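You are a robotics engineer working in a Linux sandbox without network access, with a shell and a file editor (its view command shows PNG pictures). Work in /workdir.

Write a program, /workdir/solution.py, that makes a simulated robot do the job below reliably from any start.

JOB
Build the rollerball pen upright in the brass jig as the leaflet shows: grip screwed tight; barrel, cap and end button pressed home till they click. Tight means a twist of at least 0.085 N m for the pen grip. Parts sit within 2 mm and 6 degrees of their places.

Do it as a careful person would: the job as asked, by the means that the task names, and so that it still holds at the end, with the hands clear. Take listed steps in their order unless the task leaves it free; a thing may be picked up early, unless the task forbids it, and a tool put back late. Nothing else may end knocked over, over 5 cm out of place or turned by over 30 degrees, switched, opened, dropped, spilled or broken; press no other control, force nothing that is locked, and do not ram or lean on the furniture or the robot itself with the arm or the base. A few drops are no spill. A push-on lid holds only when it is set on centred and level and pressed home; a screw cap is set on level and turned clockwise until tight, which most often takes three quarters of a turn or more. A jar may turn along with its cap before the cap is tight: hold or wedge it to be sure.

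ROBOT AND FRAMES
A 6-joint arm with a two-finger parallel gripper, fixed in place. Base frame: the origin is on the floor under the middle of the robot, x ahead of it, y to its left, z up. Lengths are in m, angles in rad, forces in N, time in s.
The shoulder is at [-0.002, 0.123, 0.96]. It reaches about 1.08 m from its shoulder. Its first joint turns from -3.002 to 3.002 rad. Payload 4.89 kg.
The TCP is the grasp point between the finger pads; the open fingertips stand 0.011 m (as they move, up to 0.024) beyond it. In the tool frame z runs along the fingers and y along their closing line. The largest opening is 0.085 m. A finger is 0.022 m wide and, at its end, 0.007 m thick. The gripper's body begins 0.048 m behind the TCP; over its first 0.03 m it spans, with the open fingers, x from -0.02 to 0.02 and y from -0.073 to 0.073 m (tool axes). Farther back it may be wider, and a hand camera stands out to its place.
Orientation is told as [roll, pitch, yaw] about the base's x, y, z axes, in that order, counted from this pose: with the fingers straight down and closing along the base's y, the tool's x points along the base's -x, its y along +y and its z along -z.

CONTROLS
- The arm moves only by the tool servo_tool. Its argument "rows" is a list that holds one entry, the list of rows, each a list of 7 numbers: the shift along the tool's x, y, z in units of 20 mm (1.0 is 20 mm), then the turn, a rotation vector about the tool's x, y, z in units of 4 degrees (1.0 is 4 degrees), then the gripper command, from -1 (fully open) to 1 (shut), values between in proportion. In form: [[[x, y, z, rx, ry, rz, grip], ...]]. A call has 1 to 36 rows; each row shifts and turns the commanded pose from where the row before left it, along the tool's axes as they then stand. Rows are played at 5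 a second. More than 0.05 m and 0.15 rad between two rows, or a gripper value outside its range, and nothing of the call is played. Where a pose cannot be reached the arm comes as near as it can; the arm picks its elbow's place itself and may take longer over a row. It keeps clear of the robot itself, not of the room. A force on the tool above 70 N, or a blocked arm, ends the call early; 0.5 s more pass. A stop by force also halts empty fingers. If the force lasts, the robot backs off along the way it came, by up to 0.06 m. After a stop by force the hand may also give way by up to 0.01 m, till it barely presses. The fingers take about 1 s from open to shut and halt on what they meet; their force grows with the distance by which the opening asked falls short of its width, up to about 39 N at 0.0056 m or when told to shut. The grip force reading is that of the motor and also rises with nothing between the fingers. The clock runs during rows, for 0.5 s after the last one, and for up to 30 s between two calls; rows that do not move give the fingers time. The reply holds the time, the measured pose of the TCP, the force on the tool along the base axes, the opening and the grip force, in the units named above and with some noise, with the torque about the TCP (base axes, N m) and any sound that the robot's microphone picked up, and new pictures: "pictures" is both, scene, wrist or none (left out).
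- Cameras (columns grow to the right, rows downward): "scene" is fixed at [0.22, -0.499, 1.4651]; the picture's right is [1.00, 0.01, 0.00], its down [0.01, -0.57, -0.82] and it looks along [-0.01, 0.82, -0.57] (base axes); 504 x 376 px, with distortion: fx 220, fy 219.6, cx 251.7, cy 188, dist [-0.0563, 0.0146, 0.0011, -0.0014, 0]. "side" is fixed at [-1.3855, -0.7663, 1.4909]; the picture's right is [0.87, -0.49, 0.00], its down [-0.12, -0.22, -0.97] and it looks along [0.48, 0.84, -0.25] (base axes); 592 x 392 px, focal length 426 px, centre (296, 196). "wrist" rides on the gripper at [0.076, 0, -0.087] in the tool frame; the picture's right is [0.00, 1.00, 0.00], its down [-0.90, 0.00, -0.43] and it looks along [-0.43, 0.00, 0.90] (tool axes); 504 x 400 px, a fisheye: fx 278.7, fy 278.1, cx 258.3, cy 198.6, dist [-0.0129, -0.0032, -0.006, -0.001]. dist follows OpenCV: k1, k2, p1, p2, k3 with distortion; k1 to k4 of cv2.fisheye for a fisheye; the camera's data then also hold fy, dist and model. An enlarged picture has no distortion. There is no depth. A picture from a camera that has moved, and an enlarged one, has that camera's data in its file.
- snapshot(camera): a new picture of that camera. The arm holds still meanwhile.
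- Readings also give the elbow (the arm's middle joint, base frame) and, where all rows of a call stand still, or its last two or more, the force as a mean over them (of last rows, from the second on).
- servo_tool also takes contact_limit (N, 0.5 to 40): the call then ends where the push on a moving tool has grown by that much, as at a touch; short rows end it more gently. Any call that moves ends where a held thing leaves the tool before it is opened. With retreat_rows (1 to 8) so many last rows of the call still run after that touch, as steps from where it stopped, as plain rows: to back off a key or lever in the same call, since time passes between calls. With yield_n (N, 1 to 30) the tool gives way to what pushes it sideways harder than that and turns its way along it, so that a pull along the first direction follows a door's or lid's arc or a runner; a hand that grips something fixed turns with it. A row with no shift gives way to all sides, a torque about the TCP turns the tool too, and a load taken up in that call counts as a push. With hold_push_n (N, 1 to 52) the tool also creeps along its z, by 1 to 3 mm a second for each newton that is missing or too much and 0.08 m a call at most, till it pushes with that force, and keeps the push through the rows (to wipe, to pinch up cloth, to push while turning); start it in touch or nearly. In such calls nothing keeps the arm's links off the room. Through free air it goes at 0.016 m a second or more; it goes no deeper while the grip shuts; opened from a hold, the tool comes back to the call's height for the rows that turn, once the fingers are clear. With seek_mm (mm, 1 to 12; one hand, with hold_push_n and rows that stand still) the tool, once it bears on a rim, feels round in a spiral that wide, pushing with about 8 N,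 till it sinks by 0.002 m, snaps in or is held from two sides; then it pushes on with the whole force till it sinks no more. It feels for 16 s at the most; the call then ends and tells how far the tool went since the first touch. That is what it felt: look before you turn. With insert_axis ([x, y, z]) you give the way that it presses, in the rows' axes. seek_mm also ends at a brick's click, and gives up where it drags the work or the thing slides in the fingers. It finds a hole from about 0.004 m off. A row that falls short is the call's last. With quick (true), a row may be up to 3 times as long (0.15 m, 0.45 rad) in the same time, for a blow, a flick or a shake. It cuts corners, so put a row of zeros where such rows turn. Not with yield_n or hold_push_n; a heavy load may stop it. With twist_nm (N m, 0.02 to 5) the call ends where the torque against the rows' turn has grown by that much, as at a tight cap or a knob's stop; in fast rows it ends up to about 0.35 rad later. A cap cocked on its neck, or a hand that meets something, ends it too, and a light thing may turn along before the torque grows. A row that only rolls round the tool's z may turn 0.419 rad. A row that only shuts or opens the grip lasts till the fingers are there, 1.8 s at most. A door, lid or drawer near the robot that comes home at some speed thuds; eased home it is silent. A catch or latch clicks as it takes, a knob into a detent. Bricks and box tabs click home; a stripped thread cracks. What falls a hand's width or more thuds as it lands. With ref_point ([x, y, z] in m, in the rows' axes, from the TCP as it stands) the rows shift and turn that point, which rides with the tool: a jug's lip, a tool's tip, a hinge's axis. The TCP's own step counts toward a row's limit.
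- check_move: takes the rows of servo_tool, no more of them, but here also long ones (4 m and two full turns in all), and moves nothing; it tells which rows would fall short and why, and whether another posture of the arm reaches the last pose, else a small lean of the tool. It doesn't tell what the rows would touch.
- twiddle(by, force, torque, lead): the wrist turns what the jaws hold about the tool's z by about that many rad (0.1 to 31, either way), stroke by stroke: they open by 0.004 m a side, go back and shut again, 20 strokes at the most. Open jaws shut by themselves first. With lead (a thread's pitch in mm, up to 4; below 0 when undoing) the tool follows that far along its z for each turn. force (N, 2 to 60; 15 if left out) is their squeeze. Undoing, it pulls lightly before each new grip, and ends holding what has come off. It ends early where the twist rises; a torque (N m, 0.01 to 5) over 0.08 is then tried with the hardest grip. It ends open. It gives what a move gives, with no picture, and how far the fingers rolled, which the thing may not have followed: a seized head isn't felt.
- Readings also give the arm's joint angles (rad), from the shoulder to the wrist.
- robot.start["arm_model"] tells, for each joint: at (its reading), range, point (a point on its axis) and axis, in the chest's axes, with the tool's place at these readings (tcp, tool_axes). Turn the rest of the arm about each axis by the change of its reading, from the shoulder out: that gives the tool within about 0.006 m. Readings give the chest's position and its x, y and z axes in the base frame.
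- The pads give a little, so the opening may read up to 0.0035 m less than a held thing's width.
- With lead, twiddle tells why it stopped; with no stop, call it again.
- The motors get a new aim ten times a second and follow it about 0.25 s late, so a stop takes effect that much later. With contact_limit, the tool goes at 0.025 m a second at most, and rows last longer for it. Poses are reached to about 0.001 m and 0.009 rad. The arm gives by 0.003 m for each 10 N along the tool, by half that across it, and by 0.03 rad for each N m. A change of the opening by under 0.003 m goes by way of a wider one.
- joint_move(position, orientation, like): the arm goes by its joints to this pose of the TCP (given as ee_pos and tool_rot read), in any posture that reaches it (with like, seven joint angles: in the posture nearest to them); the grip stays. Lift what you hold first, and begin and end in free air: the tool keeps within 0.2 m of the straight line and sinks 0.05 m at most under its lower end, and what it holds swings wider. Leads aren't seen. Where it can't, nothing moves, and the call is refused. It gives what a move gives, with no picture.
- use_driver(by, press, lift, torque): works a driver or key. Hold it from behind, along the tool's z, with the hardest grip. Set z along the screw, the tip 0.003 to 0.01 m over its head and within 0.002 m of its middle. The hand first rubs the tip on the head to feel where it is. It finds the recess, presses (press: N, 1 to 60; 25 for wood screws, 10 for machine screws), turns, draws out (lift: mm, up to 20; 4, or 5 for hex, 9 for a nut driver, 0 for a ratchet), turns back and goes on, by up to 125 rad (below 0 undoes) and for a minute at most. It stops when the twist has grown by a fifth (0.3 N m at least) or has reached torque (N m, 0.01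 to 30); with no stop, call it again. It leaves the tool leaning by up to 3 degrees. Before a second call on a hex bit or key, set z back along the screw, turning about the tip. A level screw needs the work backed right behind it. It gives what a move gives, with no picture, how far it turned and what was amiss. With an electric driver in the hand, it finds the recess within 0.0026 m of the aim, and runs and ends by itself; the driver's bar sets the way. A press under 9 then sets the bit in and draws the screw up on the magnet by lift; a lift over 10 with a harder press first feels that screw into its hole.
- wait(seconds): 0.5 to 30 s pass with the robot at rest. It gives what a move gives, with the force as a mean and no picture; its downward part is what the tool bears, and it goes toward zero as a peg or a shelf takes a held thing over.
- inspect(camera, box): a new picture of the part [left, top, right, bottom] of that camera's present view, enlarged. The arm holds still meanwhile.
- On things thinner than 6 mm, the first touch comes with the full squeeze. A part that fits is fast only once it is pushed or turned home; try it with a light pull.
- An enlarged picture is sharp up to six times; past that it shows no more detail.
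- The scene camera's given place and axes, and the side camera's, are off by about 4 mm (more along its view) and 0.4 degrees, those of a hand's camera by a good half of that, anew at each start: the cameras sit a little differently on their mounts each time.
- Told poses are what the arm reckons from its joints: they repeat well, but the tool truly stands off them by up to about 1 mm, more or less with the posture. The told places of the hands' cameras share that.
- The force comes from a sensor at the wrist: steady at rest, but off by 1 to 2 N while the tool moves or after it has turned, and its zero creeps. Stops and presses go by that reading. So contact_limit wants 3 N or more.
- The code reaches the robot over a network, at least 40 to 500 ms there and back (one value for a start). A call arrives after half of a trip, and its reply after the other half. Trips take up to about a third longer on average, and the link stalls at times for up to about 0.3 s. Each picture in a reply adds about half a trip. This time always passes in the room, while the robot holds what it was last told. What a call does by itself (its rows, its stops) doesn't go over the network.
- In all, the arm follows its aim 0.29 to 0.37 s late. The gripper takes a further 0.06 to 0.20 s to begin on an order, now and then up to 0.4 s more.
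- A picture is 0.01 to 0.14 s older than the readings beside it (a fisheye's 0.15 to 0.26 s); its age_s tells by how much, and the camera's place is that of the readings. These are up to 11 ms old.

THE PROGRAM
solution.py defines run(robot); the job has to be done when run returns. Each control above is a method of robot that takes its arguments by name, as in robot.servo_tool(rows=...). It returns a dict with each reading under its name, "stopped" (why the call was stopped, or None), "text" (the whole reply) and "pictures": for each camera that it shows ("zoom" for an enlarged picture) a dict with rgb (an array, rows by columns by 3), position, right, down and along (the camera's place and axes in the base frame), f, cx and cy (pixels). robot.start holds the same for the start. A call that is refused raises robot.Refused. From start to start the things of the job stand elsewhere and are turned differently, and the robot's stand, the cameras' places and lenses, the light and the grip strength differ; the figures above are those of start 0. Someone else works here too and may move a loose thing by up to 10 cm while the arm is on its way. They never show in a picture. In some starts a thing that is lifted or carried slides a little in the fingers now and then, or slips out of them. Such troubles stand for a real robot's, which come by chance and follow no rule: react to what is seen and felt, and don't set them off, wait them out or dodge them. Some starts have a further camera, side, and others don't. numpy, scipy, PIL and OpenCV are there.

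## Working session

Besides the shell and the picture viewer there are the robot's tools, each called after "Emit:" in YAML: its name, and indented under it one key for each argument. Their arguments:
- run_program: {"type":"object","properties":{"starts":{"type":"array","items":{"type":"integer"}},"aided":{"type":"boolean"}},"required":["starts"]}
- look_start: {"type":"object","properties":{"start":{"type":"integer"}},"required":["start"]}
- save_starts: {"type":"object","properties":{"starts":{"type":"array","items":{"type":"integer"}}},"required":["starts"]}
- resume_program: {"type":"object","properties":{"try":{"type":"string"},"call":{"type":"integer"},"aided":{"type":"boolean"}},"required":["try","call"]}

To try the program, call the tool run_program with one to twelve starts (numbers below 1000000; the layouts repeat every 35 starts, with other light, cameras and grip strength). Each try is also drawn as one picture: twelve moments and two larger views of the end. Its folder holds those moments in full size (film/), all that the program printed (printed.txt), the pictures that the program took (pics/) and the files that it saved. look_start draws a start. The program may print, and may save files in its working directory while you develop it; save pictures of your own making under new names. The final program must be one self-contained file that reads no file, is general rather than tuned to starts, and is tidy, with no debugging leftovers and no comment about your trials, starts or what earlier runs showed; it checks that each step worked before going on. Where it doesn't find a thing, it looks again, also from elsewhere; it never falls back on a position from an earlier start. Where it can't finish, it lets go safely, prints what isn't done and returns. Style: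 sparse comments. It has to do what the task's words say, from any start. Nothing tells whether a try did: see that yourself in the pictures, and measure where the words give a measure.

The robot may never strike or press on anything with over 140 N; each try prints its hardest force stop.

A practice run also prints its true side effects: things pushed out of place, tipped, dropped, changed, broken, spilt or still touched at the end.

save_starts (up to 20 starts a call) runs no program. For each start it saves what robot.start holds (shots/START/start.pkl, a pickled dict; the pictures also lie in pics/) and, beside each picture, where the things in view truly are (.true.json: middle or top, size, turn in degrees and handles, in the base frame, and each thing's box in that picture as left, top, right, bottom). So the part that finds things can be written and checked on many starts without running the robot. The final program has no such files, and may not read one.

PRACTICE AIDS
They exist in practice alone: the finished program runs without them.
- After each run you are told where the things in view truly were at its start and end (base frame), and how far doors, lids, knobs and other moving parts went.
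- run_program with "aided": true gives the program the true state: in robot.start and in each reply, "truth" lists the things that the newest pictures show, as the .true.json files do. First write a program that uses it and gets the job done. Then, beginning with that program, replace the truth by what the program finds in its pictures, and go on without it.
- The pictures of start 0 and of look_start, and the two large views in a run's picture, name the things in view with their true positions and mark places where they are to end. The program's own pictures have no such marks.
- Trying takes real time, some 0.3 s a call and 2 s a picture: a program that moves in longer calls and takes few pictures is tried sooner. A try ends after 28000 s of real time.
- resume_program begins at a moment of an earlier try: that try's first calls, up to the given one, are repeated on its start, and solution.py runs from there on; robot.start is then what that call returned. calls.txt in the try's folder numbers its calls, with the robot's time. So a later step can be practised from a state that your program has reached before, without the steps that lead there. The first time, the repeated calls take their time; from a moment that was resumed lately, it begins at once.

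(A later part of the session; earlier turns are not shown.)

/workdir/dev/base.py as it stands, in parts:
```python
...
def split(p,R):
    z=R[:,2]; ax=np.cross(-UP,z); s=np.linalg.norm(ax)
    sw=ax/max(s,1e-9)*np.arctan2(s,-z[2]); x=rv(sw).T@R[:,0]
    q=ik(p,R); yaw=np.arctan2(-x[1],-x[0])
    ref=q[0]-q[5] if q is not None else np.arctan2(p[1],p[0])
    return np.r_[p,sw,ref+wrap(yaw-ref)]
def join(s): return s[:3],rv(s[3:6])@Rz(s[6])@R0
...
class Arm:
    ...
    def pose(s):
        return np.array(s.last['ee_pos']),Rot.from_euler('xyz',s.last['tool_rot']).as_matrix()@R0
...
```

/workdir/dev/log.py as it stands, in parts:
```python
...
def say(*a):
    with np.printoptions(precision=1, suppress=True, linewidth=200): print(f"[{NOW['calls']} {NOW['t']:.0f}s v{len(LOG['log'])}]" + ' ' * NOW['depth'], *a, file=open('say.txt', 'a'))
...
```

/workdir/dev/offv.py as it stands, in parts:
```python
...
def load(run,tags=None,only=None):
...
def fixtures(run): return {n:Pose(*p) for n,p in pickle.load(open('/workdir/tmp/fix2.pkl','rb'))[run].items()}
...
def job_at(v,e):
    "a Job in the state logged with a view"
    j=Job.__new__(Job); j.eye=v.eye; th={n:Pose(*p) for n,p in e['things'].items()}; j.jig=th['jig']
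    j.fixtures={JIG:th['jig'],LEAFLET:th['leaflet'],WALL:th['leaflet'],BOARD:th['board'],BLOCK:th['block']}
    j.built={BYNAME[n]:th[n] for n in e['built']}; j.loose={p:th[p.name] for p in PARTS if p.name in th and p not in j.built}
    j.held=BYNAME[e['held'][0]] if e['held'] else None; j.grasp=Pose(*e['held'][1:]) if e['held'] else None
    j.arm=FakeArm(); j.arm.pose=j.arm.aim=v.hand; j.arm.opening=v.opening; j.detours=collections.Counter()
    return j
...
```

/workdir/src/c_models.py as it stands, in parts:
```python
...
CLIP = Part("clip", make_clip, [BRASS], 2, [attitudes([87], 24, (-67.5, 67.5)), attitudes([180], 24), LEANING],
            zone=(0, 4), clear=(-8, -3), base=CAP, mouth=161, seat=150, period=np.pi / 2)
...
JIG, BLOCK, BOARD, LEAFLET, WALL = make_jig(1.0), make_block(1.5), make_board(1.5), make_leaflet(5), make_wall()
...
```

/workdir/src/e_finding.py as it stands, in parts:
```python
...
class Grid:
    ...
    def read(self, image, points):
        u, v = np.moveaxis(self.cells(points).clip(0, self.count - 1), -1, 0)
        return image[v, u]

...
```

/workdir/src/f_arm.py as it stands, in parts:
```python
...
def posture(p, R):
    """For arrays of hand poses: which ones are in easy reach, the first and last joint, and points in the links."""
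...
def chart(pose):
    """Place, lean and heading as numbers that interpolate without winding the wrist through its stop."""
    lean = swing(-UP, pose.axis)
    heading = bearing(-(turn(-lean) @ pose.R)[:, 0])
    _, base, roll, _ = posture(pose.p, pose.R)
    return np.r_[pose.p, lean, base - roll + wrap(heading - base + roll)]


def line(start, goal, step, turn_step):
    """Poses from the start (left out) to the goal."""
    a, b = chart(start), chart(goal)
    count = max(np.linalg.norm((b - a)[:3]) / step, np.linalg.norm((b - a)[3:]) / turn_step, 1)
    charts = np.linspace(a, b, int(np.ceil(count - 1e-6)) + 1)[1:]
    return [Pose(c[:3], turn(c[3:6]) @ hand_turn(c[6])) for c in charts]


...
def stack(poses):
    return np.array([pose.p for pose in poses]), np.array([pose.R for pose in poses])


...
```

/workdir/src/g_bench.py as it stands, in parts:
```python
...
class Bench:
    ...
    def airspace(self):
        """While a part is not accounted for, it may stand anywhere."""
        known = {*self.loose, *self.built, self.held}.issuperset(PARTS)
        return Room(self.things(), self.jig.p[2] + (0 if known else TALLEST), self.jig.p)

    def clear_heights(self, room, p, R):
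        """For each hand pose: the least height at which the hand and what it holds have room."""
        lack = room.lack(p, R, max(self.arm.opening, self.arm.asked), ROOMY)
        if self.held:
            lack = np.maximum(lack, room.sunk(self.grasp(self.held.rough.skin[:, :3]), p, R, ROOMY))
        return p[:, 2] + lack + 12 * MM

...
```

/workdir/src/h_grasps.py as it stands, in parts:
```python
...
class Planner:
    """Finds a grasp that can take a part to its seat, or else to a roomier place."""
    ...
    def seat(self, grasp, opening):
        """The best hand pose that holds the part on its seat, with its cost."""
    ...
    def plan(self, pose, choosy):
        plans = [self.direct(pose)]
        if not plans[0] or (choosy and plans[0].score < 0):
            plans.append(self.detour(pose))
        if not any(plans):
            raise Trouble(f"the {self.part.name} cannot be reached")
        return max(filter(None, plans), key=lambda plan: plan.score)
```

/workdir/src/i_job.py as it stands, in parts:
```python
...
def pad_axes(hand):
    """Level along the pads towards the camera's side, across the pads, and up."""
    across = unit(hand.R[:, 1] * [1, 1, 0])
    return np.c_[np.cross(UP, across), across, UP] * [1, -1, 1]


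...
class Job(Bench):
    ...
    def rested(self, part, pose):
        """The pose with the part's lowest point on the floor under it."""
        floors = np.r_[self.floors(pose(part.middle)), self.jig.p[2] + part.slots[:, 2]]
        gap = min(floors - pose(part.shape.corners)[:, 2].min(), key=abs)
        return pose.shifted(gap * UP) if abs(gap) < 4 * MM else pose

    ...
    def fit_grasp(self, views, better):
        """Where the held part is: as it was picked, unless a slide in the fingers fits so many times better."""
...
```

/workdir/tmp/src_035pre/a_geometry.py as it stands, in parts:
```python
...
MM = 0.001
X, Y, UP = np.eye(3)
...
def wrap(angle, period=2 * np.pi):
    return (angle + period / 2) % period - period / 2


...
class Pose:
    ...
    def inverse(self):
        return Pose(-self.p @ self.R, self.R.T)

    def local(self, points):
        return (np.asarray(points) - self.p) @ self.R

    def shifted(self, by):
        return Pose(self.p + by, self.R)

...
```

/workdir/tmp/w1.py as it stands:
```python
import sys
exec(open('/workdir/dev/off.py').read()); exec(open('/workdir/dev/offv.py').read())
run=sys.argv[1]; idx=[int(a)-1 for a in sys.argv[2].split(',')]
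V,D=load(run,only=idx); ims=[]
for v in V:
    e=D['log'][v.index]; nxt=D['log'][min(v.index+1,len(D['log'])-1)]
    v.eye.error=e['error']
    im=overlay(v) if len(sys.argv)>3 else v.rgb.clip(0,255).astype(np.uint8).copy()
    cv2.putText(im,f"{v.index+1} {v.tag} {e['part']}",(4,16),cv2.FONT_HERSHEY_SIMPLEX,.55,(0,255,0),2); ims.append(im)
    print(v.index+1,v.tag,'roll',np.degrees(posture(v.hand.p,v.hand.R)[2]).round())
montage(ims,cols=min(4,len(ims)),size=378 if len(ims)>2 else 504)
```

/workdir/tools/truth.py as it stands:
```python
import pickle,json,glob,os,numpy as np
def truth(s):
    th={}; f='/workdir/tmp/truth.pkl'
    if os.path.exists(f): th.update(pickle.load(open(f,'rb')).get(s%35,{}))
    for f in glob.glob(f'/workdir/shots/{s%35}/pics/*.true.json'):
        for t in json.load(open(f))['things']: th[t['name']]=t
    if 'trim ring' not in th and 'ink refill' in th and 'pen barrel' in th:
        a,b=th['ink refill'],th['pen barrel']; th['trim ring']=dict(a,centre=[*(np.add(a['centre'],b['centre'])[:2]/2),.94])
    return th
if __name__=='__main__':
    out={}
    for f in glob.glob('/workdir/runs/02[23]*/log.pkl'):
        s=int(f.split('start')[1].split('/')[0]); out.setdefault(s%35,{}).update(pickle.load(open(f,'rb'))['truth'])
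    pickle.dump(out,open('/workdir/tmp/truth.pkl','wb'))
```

```bash
cd /workdir; sed -n '/== grip/,$p' runs/035_start155/say.txt | cut -c1-200 | head -48; grep -n "MOVED" runs/035_start155/say.txt | head -5 | cut -c1-200
```

```text
[268 524s v58] == grip
[268 524s v58]  plan direct 0.99 lean 0 -> 0 open 21.7
[271 531s v59]   fit approach q 0.36 moved [ 0.   0.6 -0. ] turn [-0.4  0.1  0. ] err [ 0.5 -0.9 -0.9] tilt 0/0
[276 540s v59]  picked w 13.4 miss [ 0.2  0.3 -0.6]
[279 546s v60]   fit fit_grasp q 0.63 moved [-0.4 -0.2  0.2] turn [-0.1  0.3 -0. ] err [-0.1 -0.6 -1. ] tilt 1/0
[279 546s v60]   fit fit_grasp q 0.66 moved [-1.3 -0.5  1.4] turn [-0.  -0.1 -0. ] err [-1.  -0.8  0.2] tilt 0/0
[279 546s v60]   fit fit_grasp q 0.67 moved [-0.2 -0.   0.2] turn [ 0.  -0.1 -0. ] err [-1.2 -0.9  0.4] tilt 0/0
[280 546s v61]   pen off [0. 0.]
[285 556s v61]    descend 32.7 3.5 free foot [ -0.1   1.  116.2] F [-0.3, -0.8, -0.2]
[289 564s v61]     descend 8.7 3.5 met foot [ -0.1  -0.4 109.7] F [-0.2, 0.4, 0.6]
[292 569s v61]     descend 5.4 3.5 met foot [  0.   -0.  109.4] F [-0.6, -0.6, 0.5]
[297 577s v61]     descend 5.1 3.5 met foot [  1.    0.7 109.9] F [0.0, -0.4, 0.5]
[301 583s v61]     descend 5.0 3.5 met foot [ -0.5   0.2 107.7] F [-0.2, 0.7, 0.2]
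[301 583s v61]  feel_in True
[302 585s v61]     descend 9.0 4.5 met foot [ -0.5   0.1 110.2] F [0.3, 0.0, 0.3]
[302 585s v61]  push_home RAISED short
[305 589s v62]   fit fit_grasp q 0.67 moved [-0.9 -0.5 -0.4] turn [ 0.  -0.5 -0. ] err [-1.3 -1.7  1.3] tilt 0/0
[305 589s v62]   fit fit_grasp q 0.68 moved [-0.7 -0.4 -0.7] turn [-0.1 -0.5 -0. ] err [-1.  -1.7  0.9] tilt 0/0
[305 589s v62]   fit fit_grasp q 0.67 moved [-0.  -0.   0.1] turn [-0.  -0.1 -0. ] err [-1.1 -1.7  1. ] tilt 0/0
[306 589s v63]   pen off [-0.4 -0.4]
[311 600s v63]    descend 31.8 3.5 free foot [ -1.2  -0.4 115.8] F [-0.5, 0.6, 0.8]
[315 607s v63]     descend 8.9 3.5 met foot [ -0.3  -0.6 110.2] F [0.4, 0.3, 0.1]
[318 612s v63]     descend 5.9 3.5 met foot [ -0.5  -0.  110.4] F [0.2, -0.1, 0.5]
[323 619s v63]     descend 5.6 3.5 met foot [ -1.3  -0.4 110.1] F [-0.3, 0.3, -0.1]
[326 624s v63]     descend 6.2 3.5 met foot [ -0.2  -0.1 110.3] F [-0.3, -0.3, 0.6]
[331 631s v63]     descend 5.9 3.5 met foot [  0.5  -0.7 112.5] F [-0.3, 0.0, 0.6]
[335 638s v63]     descend 8.2 3.5 met foot [ -0.9  -0.7 110.1] F [0.4, 0.7, 0.2]
[338 642s v63]     descend 6.5 3.5 met foot [ -0.1  -0.  112.7] F [-0.8, -0.2, 1.1]
[343 650s v63]     descend 8.1 3.5 met foot [ -0.9  -1.2 112.7] F [0.3, -0.2, 0.8]
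[348 658s v63]     descend 7.9 3.5 met foot [  0.1  -0.4 110.6] F [-0.2, -1.3, 0.2]
[351 662s v63]     descend 6.3 3.5 met foot [ -0.2  -1.  112.5] F [-0.1, -0.4, 0.5]
[356 670s v63]     descend 8.4 3.5 met foot [ -1.   -0.5 110.7] F [0.8, -0.1, -0.1]
[361 678s v63]     descend 6.5 3.5 met foot [ -0.9  -0.3 110.7] F [-0.4, -0.5, 0.2]
[366 686s v63]     descend 6.5 3.5 met foot [ -0.9   0.5 110.8] F [-0.4, -0.1, 0.5]
[371 694s v63]     descend 6.0 3.5 met foot [ -1.7  -0.3 110.7] F [0.2, -0.2, 0.0]
[375 699s v63]  feel_in False
[378 703s v64]   fit fit_grasp q 0.65 moved [-0.7 -0.3 -0.5] turn [ 0.  -0.4 -0. ] err [-1.5 -1.9  1.9] tilt 0/0
[378 703s v64]   fit fit_grasp q 0.68 moved [ 0.  -0.1 -1.6] turn [-0.2 -0.1 -0. ] err [-0.7 -1.6  0.9] tilt 0/0
[378 703s v64]   fit fit_grasp q 0.68 moved [ 0.1  0.  -0.1] turn [-0.  0. -0.] err [-0.6 -1.6  0.8] tilt 0/0
[379 703s v65]   pen off [-0.5 -0.7]
[384 713s v65]    descend 33.3 3.5 free foot [ -0.5  -0.1 115. ] F [-0.3, -0.1, -0.3]
[386 717s v65]     descend 8.1 3.5 met foot [ -1.3  -0.7 111.7] F [-0.1, -0.3, 0.0]
[390 723s v65]     descend 7.1 3.5 met foot [ -0.4  -0.5 111.7] F [0.2, 0.6, 0.4]
[395 730s v65]     descend 7.7 3.5 met foot [ -0.6  -1.  114.2] F [0.2, 0.7, 0.2]
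[399 737s v65]     descend 9.4 3.5 met foot [ -0.4  -0.7 112.1] F [-0.9, -0.1, 0.2]
[403 743s v65]     descend 7.9 3.5 met foot [ -0.5  -0.  111.9] F [-0.5, -0.2, 0.0]
[408 751s v65]     descend 7.2 3.5 met foot [ -0.5  -1.1 112. ] F [0.2, 0.2, 0.7]
[411 755s v65]     descend 7.5 3.5 met foot [  0.2  -0.7 114. ] F [0.4, -0.9, 0.6]
397:[1301 2130s v98]  !! MOVED trim ring [0.663, 0.322, 1.013] [0.658, 0.321, 1.013] 1 2 last seen 1300
427:[1399 2259s v100]    !! MOVED ink refill [0.658, 0.321, 0.991] [0.658, 0.321, 0.995] 3 4 last seen 1398
435:[1419 2286s v100]    !! MOVED ink refill [0.656, 0.32, 0.997] [0.656, 0.32, 1.011] 5 4 last seen 1418
436:[1420 2289s v100]    !! MOVED ink refill [0.656, 0.32, 1.011] [0.659, 0.321, 0.991] 4 2 last seen 1419
592:[1905 2960s v120]   !! MOVED ink refill [0.655, 0.32, 1.002] [0.658, 0.321, 0.998] 6 4 last seen 1904
```

```bash
cd /workdir; f(){ sed -n '/== clip/,/== end/p' runs/$1/say.txt | grep -v "search_everywhere\|empty_hand" | cut -c1-150; }; f 035_start157 | head -44; echo; f 035_start144 | head -90
```

```text
[233 591s v68] == clip
[233 591s v68]  plan DETOUR -0.03 lean 0 -> 0 open 12.8
[236 601s v69]   fit approach q 0.73 moved [0.5 0.  0. ] turn [ 0.   0.  -0.6] err [ 0.3  1.2 -0.9] tilt 87/87
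[241 610s v69]  picked w 4.1 miss [-0.1  0.2  0.5]
[245 623s v69]     descend 18.4 3.5 met foot [ -0.8 188.4   8.7] F [-0.1, 0.9, 0.6]
[248 627s v69]  put_down
[255 643s v71]   examine clip [624.6 475.8 907.4] -> ['clip']
[255 643s v71]  find_again clip err [-0.5  0.9 -1.7] tilt 88/87
[255 643s v71]  plan direct 0.19 lean 36 -> -52 open 27.7
[258 650s v72]   fit approach q 0.78 moved [0.2 0.  0. ] turn [-0.2  0.   0.2] err [-0.3  1.  -0.7] tilt 88/87
[263 659s v72]  picked w 19.2 miss [ 0.  -0.6 -0.1]
[266 665s v73]   fit fit_grasp q 0.34 moved [ 0.8 -0.6 -0.2] turn [-0.   2.7 -1.9] err [ 0.3 -0.4  1.3] tilt 3/10
[266 665s v73]   fit fit_grasp q 0.5 moved [ 0.5 -3.1 -5.9] turn [-1.9  2.8 -1.3] err [ 0.  -3.4 -4.4] tilt 3/10
[266 665s v73]   fit fit_grasp q 0.52 moved [ 0.1 -1.7 -3.1] turn [ 3.3  0.2 -6.9] err [-0.  -4.2 -7.5] tilt 4/10
[267 665s v74]   pen off [ 0.  -0.5]
[272 677s v74]    descend 38.1 3.5 free foot [  2.4  -1.7 165.1] F [-0.1, -0.3, 0.4]
[276 683s v74]     descend 8.2 3.5 met foot [  0.2  -0.7 163.3] F [0.5, 0.2, 0.6]
[279 687s v74]     descend 9.9 3.5 met foot [  0.2  -0.2 163.5] F [1.3, -0.5, 0.6]
[284 695s v74]     descend 10.0 3.5 met foot [ -0.6  -1.  163.4] F [0.4, 0.2, 0.4]
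[289 702s v74]     descend 9.5 3.5 met foot [  0.2   0.5 163.6] F [-0.2, 0.6, 0.5]
[294 710s v74]     descend 10.0 3.5 met foot [ -0.2  -0.  163.4] F [-0.1, -0.2, 0.7]
[296 712s v74]      * servo_tool heard: thud stopped in row 3: the held thing left the tool; the commanded pose is now the measured one [-0.3, 0.1, 0.
[296 712s v74]   MOVE RAISED a move ended early (stopped in row 3: the held thing left th goal [ 630.   306.4 1076.7] lean -51 roll -34 easy True miss
[296 712s v74]  feel_in RAISED Trouble('a move ended early (stopped in row 3: the held thing left the tool; the commanded pose is now the measured one
[303 725s v76]    fit see_on_pen q 0.0 moved [-0.9  0.5  1.3] turn [0.1 0.  7.2] err [133.6  48.8 124. ] tilt 0/95
[307 740s v78]    fit see_on_pen q 0.0 moved [-0.9  0.4  1.1] turn [0.2 0.1 6. ] err [133.6  48.8 123.8] tilt 0/95
[307 740s v78]  on pen None yaw 120.1
[311 752s v80]   examine clip [625.4 287.5 898.7] -> []
[319 770s v84]   examine clip [501.4 226.5 907.4] -> ['clip']
[319 770s v84]  find_again clip err [-0.6  1.3 -1.3] tilt 90/95
[319 770s v84]  plan RAISED Trouble('the clip cannot be reached')
[325 781s v86]   examine clip [499.9 228.  908.8] -> ['clip']
[325 781s v86]  find_again clip err [-0.4  0.8 -0.9] tilt 96/95
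[325 781s v86]  plan RAISED Trouble('the clip cannot be reached')
[331 791s v88]   examine clip [500.7 228.1 907.6] -> ['clip']
[331 791s v88]  find_again clip err [-0.3  0.7 -1.1] tilt 96/95
[331 791s v88]  plan RAISED Trouble('the clip cannot be reached')
[337 801s v90]   examine clip [500.8 228.  907.4] -> ['clip']
[337 801s v90]  find_again clip err [-0.3  0.7 -1. ] tilt 96/95
[337 801s v90]  plan RAISED Trouble('the clip cannot be reached')
[343 811s v92]   examine clip [500.8 228.  907.4] -> ['clip']
[343 811s v92]  find_again clip err [-0.4  0.9 -0.8] tilt 96/95
[343 811s v92]  plan RAISED Trouble('the clip cannot be reached')
[349 822s v94]   examine clip [500.7 228.2 907.6] -> ['clip']

[237 638s v68] == clip
[237 638s v68]  plan DETOUR 0.03 lean 0 -> 0 open 12.7
[240 648s v69]   fit approach q 0.61 moved [-0.   0.2 -0. ] turn [ 0.2  0.  -1.5] err [ 0.4  1.6 -1.5] tilt 87/90
[245 660s v69]  picked w 3.8 miss [-0.1  0.4 -0. ]
[249 673s v69]     descend 13.3 3.5 free foot [41.  93.8  8.5] F [-0.8, -0.9, 2.5]
[253 679s v69]  put_down
[260 696s v71]   examine clip [666.2 381.3 907.7] -> ['clip']
[260 696s v71]  find_again clip err [-0.7  1.7 -1.4] tilt 88/90
[260 696s v71]  plan direct 0.17 lean 36 -> -52 open 26.8
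[264 708s v72]   fit approach q 0.72 moved [-0.1  0.8 -0. ] turn [ 0.4 -0.1  0.9] err [-0.6  2.7 -0.5] tilt 88/90
[269 718s v72]  picked w 16.4 miss [ 0.3 -0.4  0.3]
[272 726s v72]      descend 13.7 3.5 free foot [41.2 95.3 10.2] F [0.1, -0.2, 1.7]
[276 733s v72]   put_down
[283 750s v74]   examine clip [666.5 383.2 909.9] -> ['clip']
[283 750s v74]  find_again clip err [-1.1  0.8 -1.3] tilt 87/87
[283 750s v74]  plan direct 0.22 lean 36 -> -51 open 27.7
[286 760s v75]   fit approach q 0.77 moved [0.3 0.  0. ] turn [ 0.3 -0.1 -0.3] err [-0.9  0.8 -0.4] tilt 87/87
[289 767s v75]  picked w 16.4 miss [0.2 0.6 0.4]
[292 776s v76]   fit fit_grasp q 0.48 moved [ 0.1  1.5 -0.2] turn [  0.2   0.9 -48.6] err [-0.9  0.5  0.7] tilt 0/4
[292 776s v76]   fit fit_grasp q 0.6 moved [-0.7 -0.8 -6.5] turn [ -3.2   2.8 -45.1] err [-2.5 -2.5 -5.5] tilt 4/4
[292 776s v76]   fit fit_grasp q 0.67 moved [0.1 0.1 0.3] turn [-0.9  0.6 -0.1] err [-2.6 -2.6 -5.1] tilt 5/4
[294 784s v76]      descend 14.0 3.5 met foot [96.  24.3 36.5] F [0.4, 0.2, 1.1]
[297 789s v76]   put_down
[304 805s v78]   examine clip [721.2 311.9 935.6] -> []
[312 826s v82]   examine clip [775.7 310.9 907.8] -> ['clip']
[312 826s v82]  find_again clip err [-0.7  1.  -1.1] tilt 87/87
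[312 826s v82]  plan DETOUR 0.1 lean 9 -> 9 open 27.7
[315 836s v83]   fit approach q 0.88 moved [-0.2  0.4 -0. ] turn [-0.  -0.6 -0.1] err [-0.9  1.4 -0.5] tilt 87/87
[318 843s v83]  picked w 19.2 miss [ 0.4 -0.2 -0.2]
[321 859s v83]     descend 90.6 3.5 free foot [25.9 83.7  9.7] F [-0.4, 0.8, -0.1]
[324 866s v83]  put_down
[331 880s v85]   examine clip [651.1 371.3 908.8] -> ['clip']
[331 880s v85]  find_again clip err [-0.3  1.3 -1.2] tilt 86/87
[331 880s v85]  plan direct 0.16 lean 36 -> -50 open 27.7
[334 886s v86]   fit approach q 0.7 moved [ 0.4 -0.8  0. ] turn [-0.   0.1  0.2] err [ 0.1  0.5 -0.6] tilt 86/87
[339 897s v86]  picked w 16.8 miss [-0.2  0.7  0.2]
[341 904s v86]     * servo_tool  stopped in row 24: the held thing left the tool; the commanded pose is now the measured one [1.2, -1.9, 4.3]
[341 904s v86]  MOVE RAISED a move ended early (stopped in row 24: the held thing left t goal [ 585.8  325.2 1084. ] lean -50 roll -104 easy True miss
[348 920s v88]   examine clip [613.1 326.9 899.1] -> []
[356 940s v92]   examine clip [621.1 370.9 907.8] -> ['clip']
[356 940s v92]  find_again clip err [-0.1  1.7 -1.3] tilt 180/180
[356 940s v92]  plan DETOUR -1.37 lean 18 -> -54 open 24.4
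[359 948s v93]   fit approach q 0.95 moved [-0.1  0.1  0. ] turn [-0.   0.3  0.1] err [-0.1  1.8 -0.9] tilt 179/180
[361 958s v93]  picked w 17.5 miss [-0.6 -1.   0.3]
[364 972s v93]     descend 20.3 3.5 free foot [45.6 67.7 15.1] F [0.8, 0.5, 2.3]
[368 979s v93]  put_down
[375 997s v95]   examine clip [670.8 355.3 914.4] -> ['clip']
[375 997s v95]  find_again clip err [ 0.8  1.3 -0.8] tilt 88/90
[375 997s v95]  plan DETOUR 0.11 lean 0 -> 0 open 12.5
[378 1007s v96]   fit approach q 0.83 moved [-0.1  0.6 -0. ] turn [0.3 0.1 0.5] err [ 0.5  1.8 -0. ] tilt 88/90
[383 1017s v96]  picked w 3.8 miss [-0.2  0.1  0.1]
[386 1030s v96]     descend 12.5 3.5 met foot [28.8 85.1 12.4] F [-0.1, 0.3, 1.4]
[389 1035s v96]  put_down
[396 1054s v98]   examine clip [654.  372.7 911.5] -> []
[404 1075s v102]   examine clip [653.  373.2 907.8] -> ['clip']
[404 1075s v102]  find_again clip err [-0.3  1.5 -1.3] tilt 89/90
[404 1075s v102]  plan direct 0.27 lean 27 -> -62 open 25.4
[407 1085s v103]   fit approach q 0.77 moved [ 0.8 -0.   0. ] turn [-0.1 -0.1 -0.3] err [ 0.4  1.4 -0.6] tilt 89/90
[412 1096s v103]  picked w 17.5 miss [ 0.1  0.4 -0.1]
[415 1103s v104]   fit fit_grasp q 0.61 moved [-0.7  1.6 -0.3] turn [0.5 0.1 1.3] err [-1.5  1.8  0.5] tilt 0/1
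[415 1103s v104]   fit fit_grasp q 0.63 moved [-0.7 -0.3 -3.7] turn [-1.5 -1.5  1.4] err [-1.  -0.7 -2.8] tilt 2/1
[415 1103s v104]   fit fit_grasp q 0.68 moved [-0.1 -1.4 -2.5] turn [-3.2  0.4  0.2] err [-1.2 -3.  -5.2] tilt 5/1
[416 1103s v105]   pen off [-0.6 -0. ]
[418 1111s v105]    descend 36.3 3.5 free foot [ -0.5  -1.7 165.2] F [1.4, -1.0, 0.4]
[422 1119s v105]     descend 8.6 3.5 free foot [ -0.3  -0.1 156.3] F [0.5, 0.0, -0.3]
[422 1119s v105]  feel_in True
[423 1122s v105]     descend 9.2 4.5 met foot [ -0.3   0.3 153. ] F [0.4, 0.7, -0.5]
[430 1136s v107]    fit see_on_pen q 0.79 moved [-0.5 -0.3  0.9] turn [-0.1  0.3  1.4] err [-1.3  1.2 -0. ] tilt 0/0
[430 1136s v107]  on pen 0.9 yaw 46.2
[433 1146s v108]    pen off [-0.2  0.3]
[442 1164s v108]  turn_clip
[446 1171s v110]    fit see_on_pen q 0.79 moved [-1.   0.   0.9] turn [-0.1  0.  -2.9] err [-0.6  0.8 -0. ] tilt 0/0
[446 1171s v110]  on pen 0.9 yaw -2.9
[446 1171s v110] == end button
```

```bash
cd /workdir; export OMP_NUM_THREADS=1 OPENBLAS_NUM_THREADS=1; python3 tmp/w1.py 035_start157 72,73,85,86,87,88 o; cp tmp/m.png tmp/m1.png;  python3 tmp/w1.py 035_start144 91,92,101,102,103,104 o
```

```text
72 approach roll -0.0
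73 measure_grasp roll -32.0
85 examine roll 36.0
86 examine roll 123.0
87 examine roll 123.0
88 examine roll 37.0
91 examine roll 8.0
92 examine roll -105.0
101 examine roll 23.0
102 examine roll -135.0
103 approach roll 57.0
104 measure_grasp roll -34.0
```

View /workdir/tmp/m1.png

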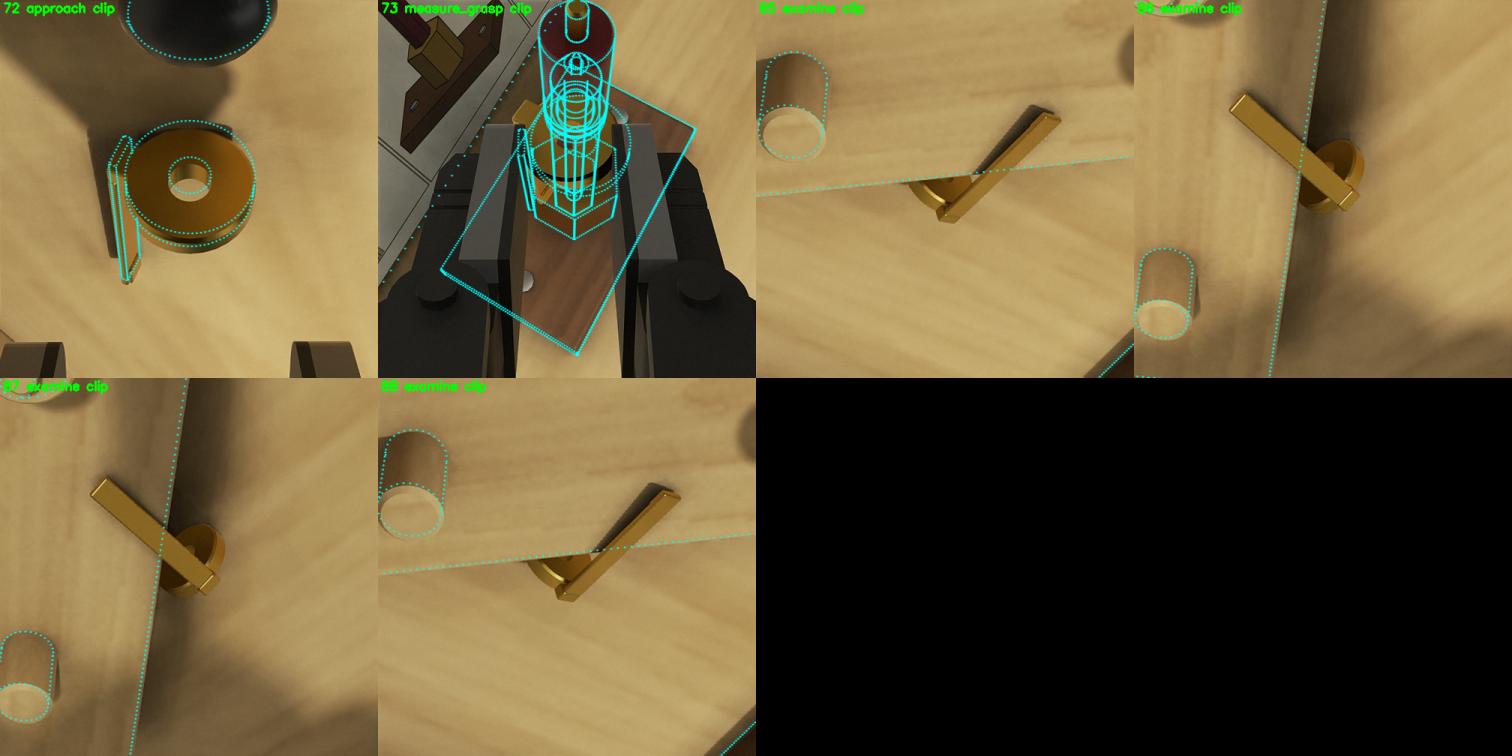

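View /workdir/tmp/m.png

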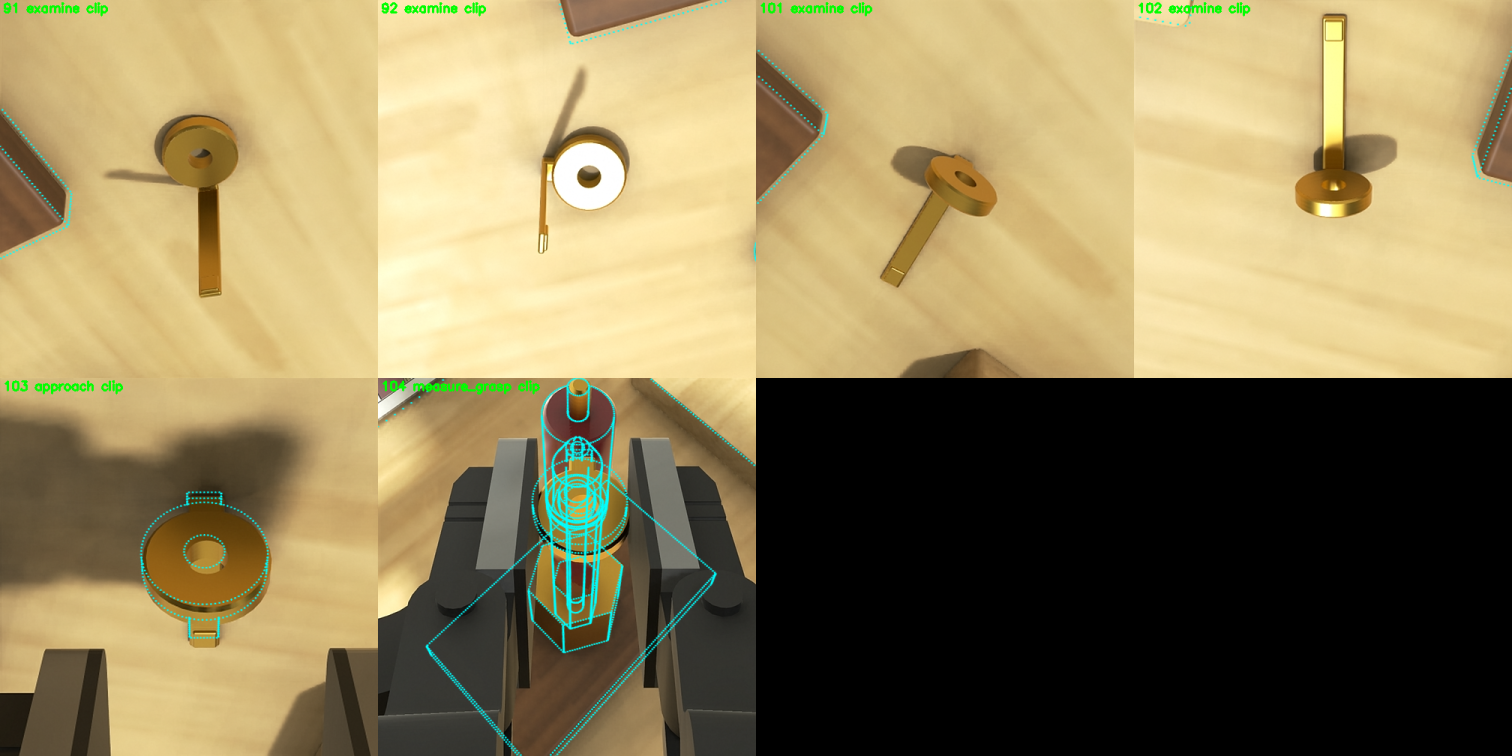

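```bash
cd /workdir; export OMP_NUM_THREADS=1 OPENBLAS_NUM_THREADS=1; cat > tmp/p6.py <<'EOF'
exec(open('/workdir/dev/off.py').read()); exec(open('/workdir/dev/offv.py').read())
run='035_start144'
V,D=load(run,only=[71]); j=job_at(V[0],D['log'][71]); pose=j.rested(CLIP,j.loose[CLIP]); pl=Planner(j,CLIP).plan(pose,False)
j.held,j.grasp=CLIP,pl.hand.inverse()@pose; del j.loose[CLIP]; j.arm.asked=0
room=j.airspace(); goal=pl.goal.shifted(0.02*UP)
p,R=stack([pl.hand,*line(pl.hand,goal,8*MM,0.035)])
print(chart(pl.hand),chart(goal))
h=j.clear_heights(room,p,R); L=j.fixtures[LEAFLET]
for i in range(0,len(p),8): print(i,p[i]*1e3,round(h[i],3),posture(p[i],R[i])[0],L.local(posture(p[i],R[i])[3])[:3,:2].ravel()*1e3)
EOF
python3 tmp/p6.py
cat > tmp/c1.py <<'EOF'
import glob,re,numpy as np
import matplotlib; matplotlib.use('Agg')
EOF
python3 tmp/c1.py; cat > tmp/c1.py <<'EOF'
import glob,re,numpy as np,collections
np.set_printoptions(precision=1,suppress=True,linewidth=200)
R=collections.defaultdict(list)
for d in sorted(glob.glob('/workdir/runs/02[78]*')+glob.glob('/workdir/runs/03[05]*')):
    try: L=open(d+'/say.txt').read().split('\n')[:700]
    except: continue
    T=[]
    for l in L:
        if '] == ' in l: part=l.split('== ')[1]; T=[]
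        if 'pen off' in l: T=[]
        m=re.search(r'\]     descend [\d.]+ 3.5 (met|free) foot \[(.*?)\]',l)
        if m: T.append([*map(float,m[2].split())])
        if 'feel_in True' in l and len(T)>1:
            T=np.array(T); dd=np.linalg.norm(T[:-1,:2]-T[-1,:2],axis=1); o=dd.argsort()
            R[part].append(d[-12:]+' '+' '.join(f'{dd[i]:.1f}:{T[i,2]:.1f}' for i in o)+f' in {T[-1,2]}'); T=[]
for k,v in R.items(): print(k); print('\n'.join('  '+x[:170] for x in v))
EOF
python3 tmp/c1.py
```

```text
[ 0.66  0.39  0.93 -0.55 -0.31  0.   -1.05] [ 0.64  0.28  1.08  0.36  0.83 -0.   -0.41]
0 [658.27 391.67 928.81] 0.94 True [ -21.46 -303.   -144.32 -416.3   -46.16 -434.71]
8 [655.6  372.08 955.32] 0.961 True [  -5.28 -248.65 -137.63 -350.42  -41.83 -377.57]
16 [652.93 352.5  981.83] 1.015 True [  10.13 -190.49 -130.42 -279.44  -38.64 -315.3 ]
24 [ 650.26  332.91 1008.33] 1.073 True [  23.69 -130.71 -122.16 -207.16  -36.72 -250.32]
32 [ 647.59  313.32 1034.84] 1.123 True [  34.51  -70.99 -112.37 -137.45  -36.24 -184.78]
40 [ 644.92  293.74 1061.35] 1.121 True [  42.16  -12.73 -100.64  -74.    -37.28 -120.64]
clip
  s/027_start1 0.7:159.9 2.6:160.6 in 156.6
  /027_start22 1.3:162.5 2.3:164.1 in 156.3
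  /027_start30 0.6:158.9 in 155.8
  s/027_start7 1.0:161.5 1.3:162.4 2.0:162.5 2.6:162.3 3.1:162.3 in 155.3
  028_start142 0.4:160.2 1.6:160.3 in 156.8
  028_start145 1.0:161.1 1.5:161.4 1.9:161.3 2.6:161.5 2.6:161.6 in 155.9
  030_start144 0.9:160.0 1.0:159.7 1.0:159.6 1.5:160.6 in 157.4
  030_start144 0.8:160.4 0.8:161.0 1.4:161.2 in 156.2
  030_start164 0.3:160.7 0.4:160.2 1.1:160.9 in 156.4
  030_start166 1.0:162.3 1.2:162.3 1.7:163.0 2.5:163.2 in 156.5
  035_start146 0.4:160.1 0.4:160.4 0.5:160.6 0.6:160.8 in 156.4
  035_start151 0.4:160.7 0.5:161.3 1.2:162.1 1.3:161.1 in 157.0
  035_start156 0.3:161.1 in 155.3
grip
  /027_start30 1.5:111.5 in 108.4
  028_start145 1.2:109.9 in 108.1
  028_start152 0.7:109.3 1.5:109.3 in 107.1
  030_start144 0.2:109.8 0.7:110.5 0.7:110.2 1.3:110.5 in 107.8
  030_start164 0.4:109.5 in 107.9
  030_start167 0.8:109.9 in 107.9
  035_start155 0.5:109.4 0.7:109.7 1.6:109.9 in 107.7
end button
  028_start140 0.9:160.1 1.4:159.7 in 156.4
  028_start152 0.7:160.1 1.7:161.9 in 156.2
  030_start144 0.8:159.8 in 155.8
trim ring
  028_start152 1.2:110.2 1.8:110.1 in 105.0
  028_start160 0.4:109.0 2.0:109.5 in 105.5
  028_start172 1.1:109.9 1.8:110.6 in 104.8
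barrel
  030_start144 0.3:41.5 0.4:41.9 0.5:41.4 in 38.9
  035_start144 1.1:42.0 1.5:42.3 1.8:42.5 in 40.7
  035_start146 0.1:41.8 in 41.0
  035_start151 0.4:41.6 in 39.9
  035_start153 0.1:41.4 0.2:41.7 0.3:41.4 in 40.9
  035_start155 0.1:41.6 0.4:41.4 0.6:42.1 0.9:42.2 1.4:43.0 1.6:43.3 in 39.4
cap
  030_start166 0.9:124.5 in 121.2Traceback (most recent call last):
  File "/workdir/tmp/c1.py", line 2, in <module>
    import matplotlib; matplotlib.use('Agg')
    ^^^^^^^^^^^^^^^^^
ModuleNotFoundError: No module named 'matplotlib'
```

```bash
cd /workdir; export OMP_NUM_THREADS=1 OPENBLAS_NUM_THREADS=1; cat > tmp/p6.py <<'EOF'
exec(open('/workdir/dev/off.py').read()); exec(open('/workdir/dev/offv.py').read())
run='035_start144'
V,D=load(run,only=[75]); j=job_at(V[0],D['log'][75]); j.arm.asked=0; L=j.fixtures[LEAFLET]
j.grasp=j.arm.pose.inverse()@j.fit_grasp(V,2.0)[0]
cost,hand=Planner(j,CLIP).seat(j.grasp,0.0277); print(cost,chart(hand),chart(j.arm.pose), np.degrees(wrap((hand@j.grasp).yaw-j.jig.yaw)))
goal=hand.shifted(0.021*UP-36*MM*pad_axes(hand)[:,0]); room=j.airspace()
p,R=stack([j.arm.pose,*line(j.arm.pose,goal,8*MM,0.035)])
h=j.clear_heights(room,p,R)
for i in [*range(0,len(p),8),-1]: print(i,p[i]*1e3,round(h[i],3),posture(p[i],R[i])[0],L.local(posture(p[i],R[i])[3])[:4,:2].ravel()*1e3)
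EOF
python3 tmp/p6.py;  sed -n '/== clip/,/== end/p' runs/035_start146/say.txt | grep -v "search_everywhere\|empty_hand" | cut -c1-150 | head -60 | awk 'NR<24 || NR%3==0'
```

```text
0.11111294022691556 [ 0.64  0.28  1.06  0.38  0.8  -0.   -0.46] [ 0.64  0.34  1.08 -0.86  0.22  0.    1.31] -29.999999999999964
0 [ 640.8  341.1 1083. ] 1.002 False [-115.58 -239.78 -221.51 -351.28 -148.31 -369.72 -130.24 -297.96]
8 [ 644.85  331.4  1083.05] 1.077 True [ -94.59 -205.86 -211.08 -310.13 -134.14 -333.89 -112.3  -263.19]
16 [ 648.91  321.7  1083.09] 1.098 True [ -73.46 -169.85 -198.46 -266.26 -120.26 -295.41  -94.41 -226.07]
24 [ 652.96  312.   1083.14] 1.106 True [ -52.17 -132.48 -183.94 -220.67 -106.44 -255.    -76.47 -187.34]
32 [ 657.02  302.3  1083.18] 1.107 True [ -30.96  -94.45 -167.85 -174.38  -92.68 -213.39  -58.59 -147.71]
40 [ 661.07  292.6  1083.23] 1.11 True [ -10.21  -56.39 -150.55 -128.46  -79.15 -171.3   -41.08 -107.84]
48 [ 665.13  282.9  1083.27] 1.109 True [   9.58  -18.79 -132.43  -83.96  -66.12 -129.36  -24.31  -68.3 ]
56 [ 669.18  273.2  1083.32] 1.093 True [  27.92   17.93 -113.88  -41.89  -53.95  -88.15   -8.74  -29.57]
64 [ 673.23  263.5  1083.36] 1.081 True [ 44.32  53.48 -95.29  -3.21 -43.04 -48.13   5.2    7.98]
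-1 [ 673.74  262.29 1083.37] 2.746 True [ 46.21  57.83 -92.99   1.34 -41.79 -43.24   6.81  12.57]
[240 637s v70] == clip
[240 637s v70]  plan DETOUR -0.09 lean 0 -> 0 open 27.7
[243 648s v71]   fit approach q 0.79 moved [ 0.5  0.3 -0. ] turn [-0.6 -0.4 -1.1] err [ 1.1  1.  -0.6] tilt 87/87
[245 653s v71]  picked w 19.2 miss [-0.3  0.  -0.2]
[249 670s v71]     descend 17.3 3.5 met foot [60.5 72.2  8.7] F [-0.1, 0.2, 0.4]
[252 675s v71]  put_down
[259 691s v73]   examine clip [757.5 288.3 907.6] -> ['clip']
[259 691s v73]  find_again clip err [ 0.4 -0.3 -1.8] tilt 87/87
[259 691s v73]  plan direct 0.19 lean 36 -> -51 open 27.7
[262 697s v74]   fit approach q 0.72 moved [-0.1 -0.5  0. ] turn [0.1 0.2 0.3] err [ 0.3 -0.7 -0.7] tilt 87/87
[267 707s v74]  picked w 19.2 miss [-0.2  0.6 -0.1]
[270 714s v75]   fit fit_grasp q 0.19 moved [-0.2  0.3  0.1] turn [  0.7  -0.1 -46.2] err [-0.7  0.9  1.4] tilt 1/9
[270 714s v75]   fit fit_grasp q 0.24 moved [-1.2  2.2 -4.6] turn [  3.6  -4.2 -13.6] err [-0.5  3.  -3.3] tilt 6/9
[270 714s v75]   fit fit_grasp q 0.26 moved [-0.1  0.  -0.6] turn [-0.2 -0.5 -8.3] err [-0.3  2.9 -3.9] tilt 6/9
[272 717s v76]   fit fit_grasp q 0.18 moved [-0.1  0.6 -0.1] turn [ 0.2  0.2 14.8] err [-1.5  1.2  1.1] tilt 0/9
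[272 717s v76]   fit fit_grasp q 0.23 moved [-0.7  0.8 -1.9] turn [-2.7 -2.8  0.1] err [-1.2  0.8 -0.8] tilt 4/9
[272 717s v76]   fit fit_grasp q 0.25 moved [-0.   0.1 -0.4] turn [-1.5 -0.1 -0.8] err [-1.2  0.4 -1.2] tilt 5/9
[274 721s v77]   fit fit_grasp q 0.21 moved [ 0.1  0.4 -0.1] turn [-0.1 -0.  -4.8] err [-1.5  1.4  0.8] tilt 0/10
[274 721s v77]   fit fit_grasp q 0.24 moved [-0.1  0.2 -0.8] turn [15.   8.6 -2.4] err [-4.1  5.6  1. ] tilt 17/10
[274 721s v77]   fit fit_grasp q 0.28 moved [0. 0. 0.] turn [ 0.1 -0.8 -0.2] err [-3.8  5.7  0.9] tilt 17/10
[275 721s v78]   pen off [-1.2  1. ]
[280 732s v78]    descend 36.7 3.5 met foot [ -3.3   1.5 187.4] F [0.5, -0.1, 1.1]
[282 734s v78]     descend 31.3 3.5 met foot [ -1.5   0.8 187.2] F [0.2, 0.4, 0.8]
[287 741s v78]     descend 34.0 3.5 met foot [ -1.6   1.5 187.1] F [0.2, -0.3, 0.8]
[297 755s v78]     descend 33.6 3.5 met foot [ -0.6   2.2 187.2] F [0.6, -0.2, 0.8]
[310 773s v78]     descend 33.7 3.5 met foot [ -0.1   0.6 187.2] F [0.4, -0.4, 1.5]
[325 794s v78]     descend 33.8 3.5 met foot [ -1.8   1.3 187.2] F [0.0, -0.4, 1.0]
[337 811s v78]     descend 33.8 3.5 met foot [ -0.1   1.7 187.3] F [0.5, 0.2, 1.3]
[344 825s v79]   fit fit_grasp q 0.52 moved [ 1.8 -1.3 -2.5] turn [ 3.   0.7 -0.1] err [ 1.2 -2.6 -1.4] tilt 3/9
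[350 837s v80]    descend 36.8 3.5 free foot [  1.3  -2.  165.3] F [-0.2, -0.3, 0.2]
[361 857s v80]     descend 5.6 3.5 met foot [ -1.2  -0.3 158.7] F [0.7, -0.2, 0.9]
[373 877s v80]     descend 5.7 3.5 met foot [ -0.9  -0.3 159.3] F [0.0, 0.5, 1.0]
[385 897s v80]     descend 5.9 3.5 met foot [ -0.7  -1.6 159.5] F [-0.2, 0.0, 0.6]
[400 922s v80]     descend 5.6 3.5 met foot [ -1.6  -1.3 158.8] F [1.0, -0.1, -0.2]
[411 940s v80]  feel_in False
[415 945s v81]   fit fit_grasp q 0.64 moved [ 0.  -0.5 -1.6] turn [-0.1  0.9 -0.4] err [-0.9 -9.2 -6.9] tilt 18/4
```

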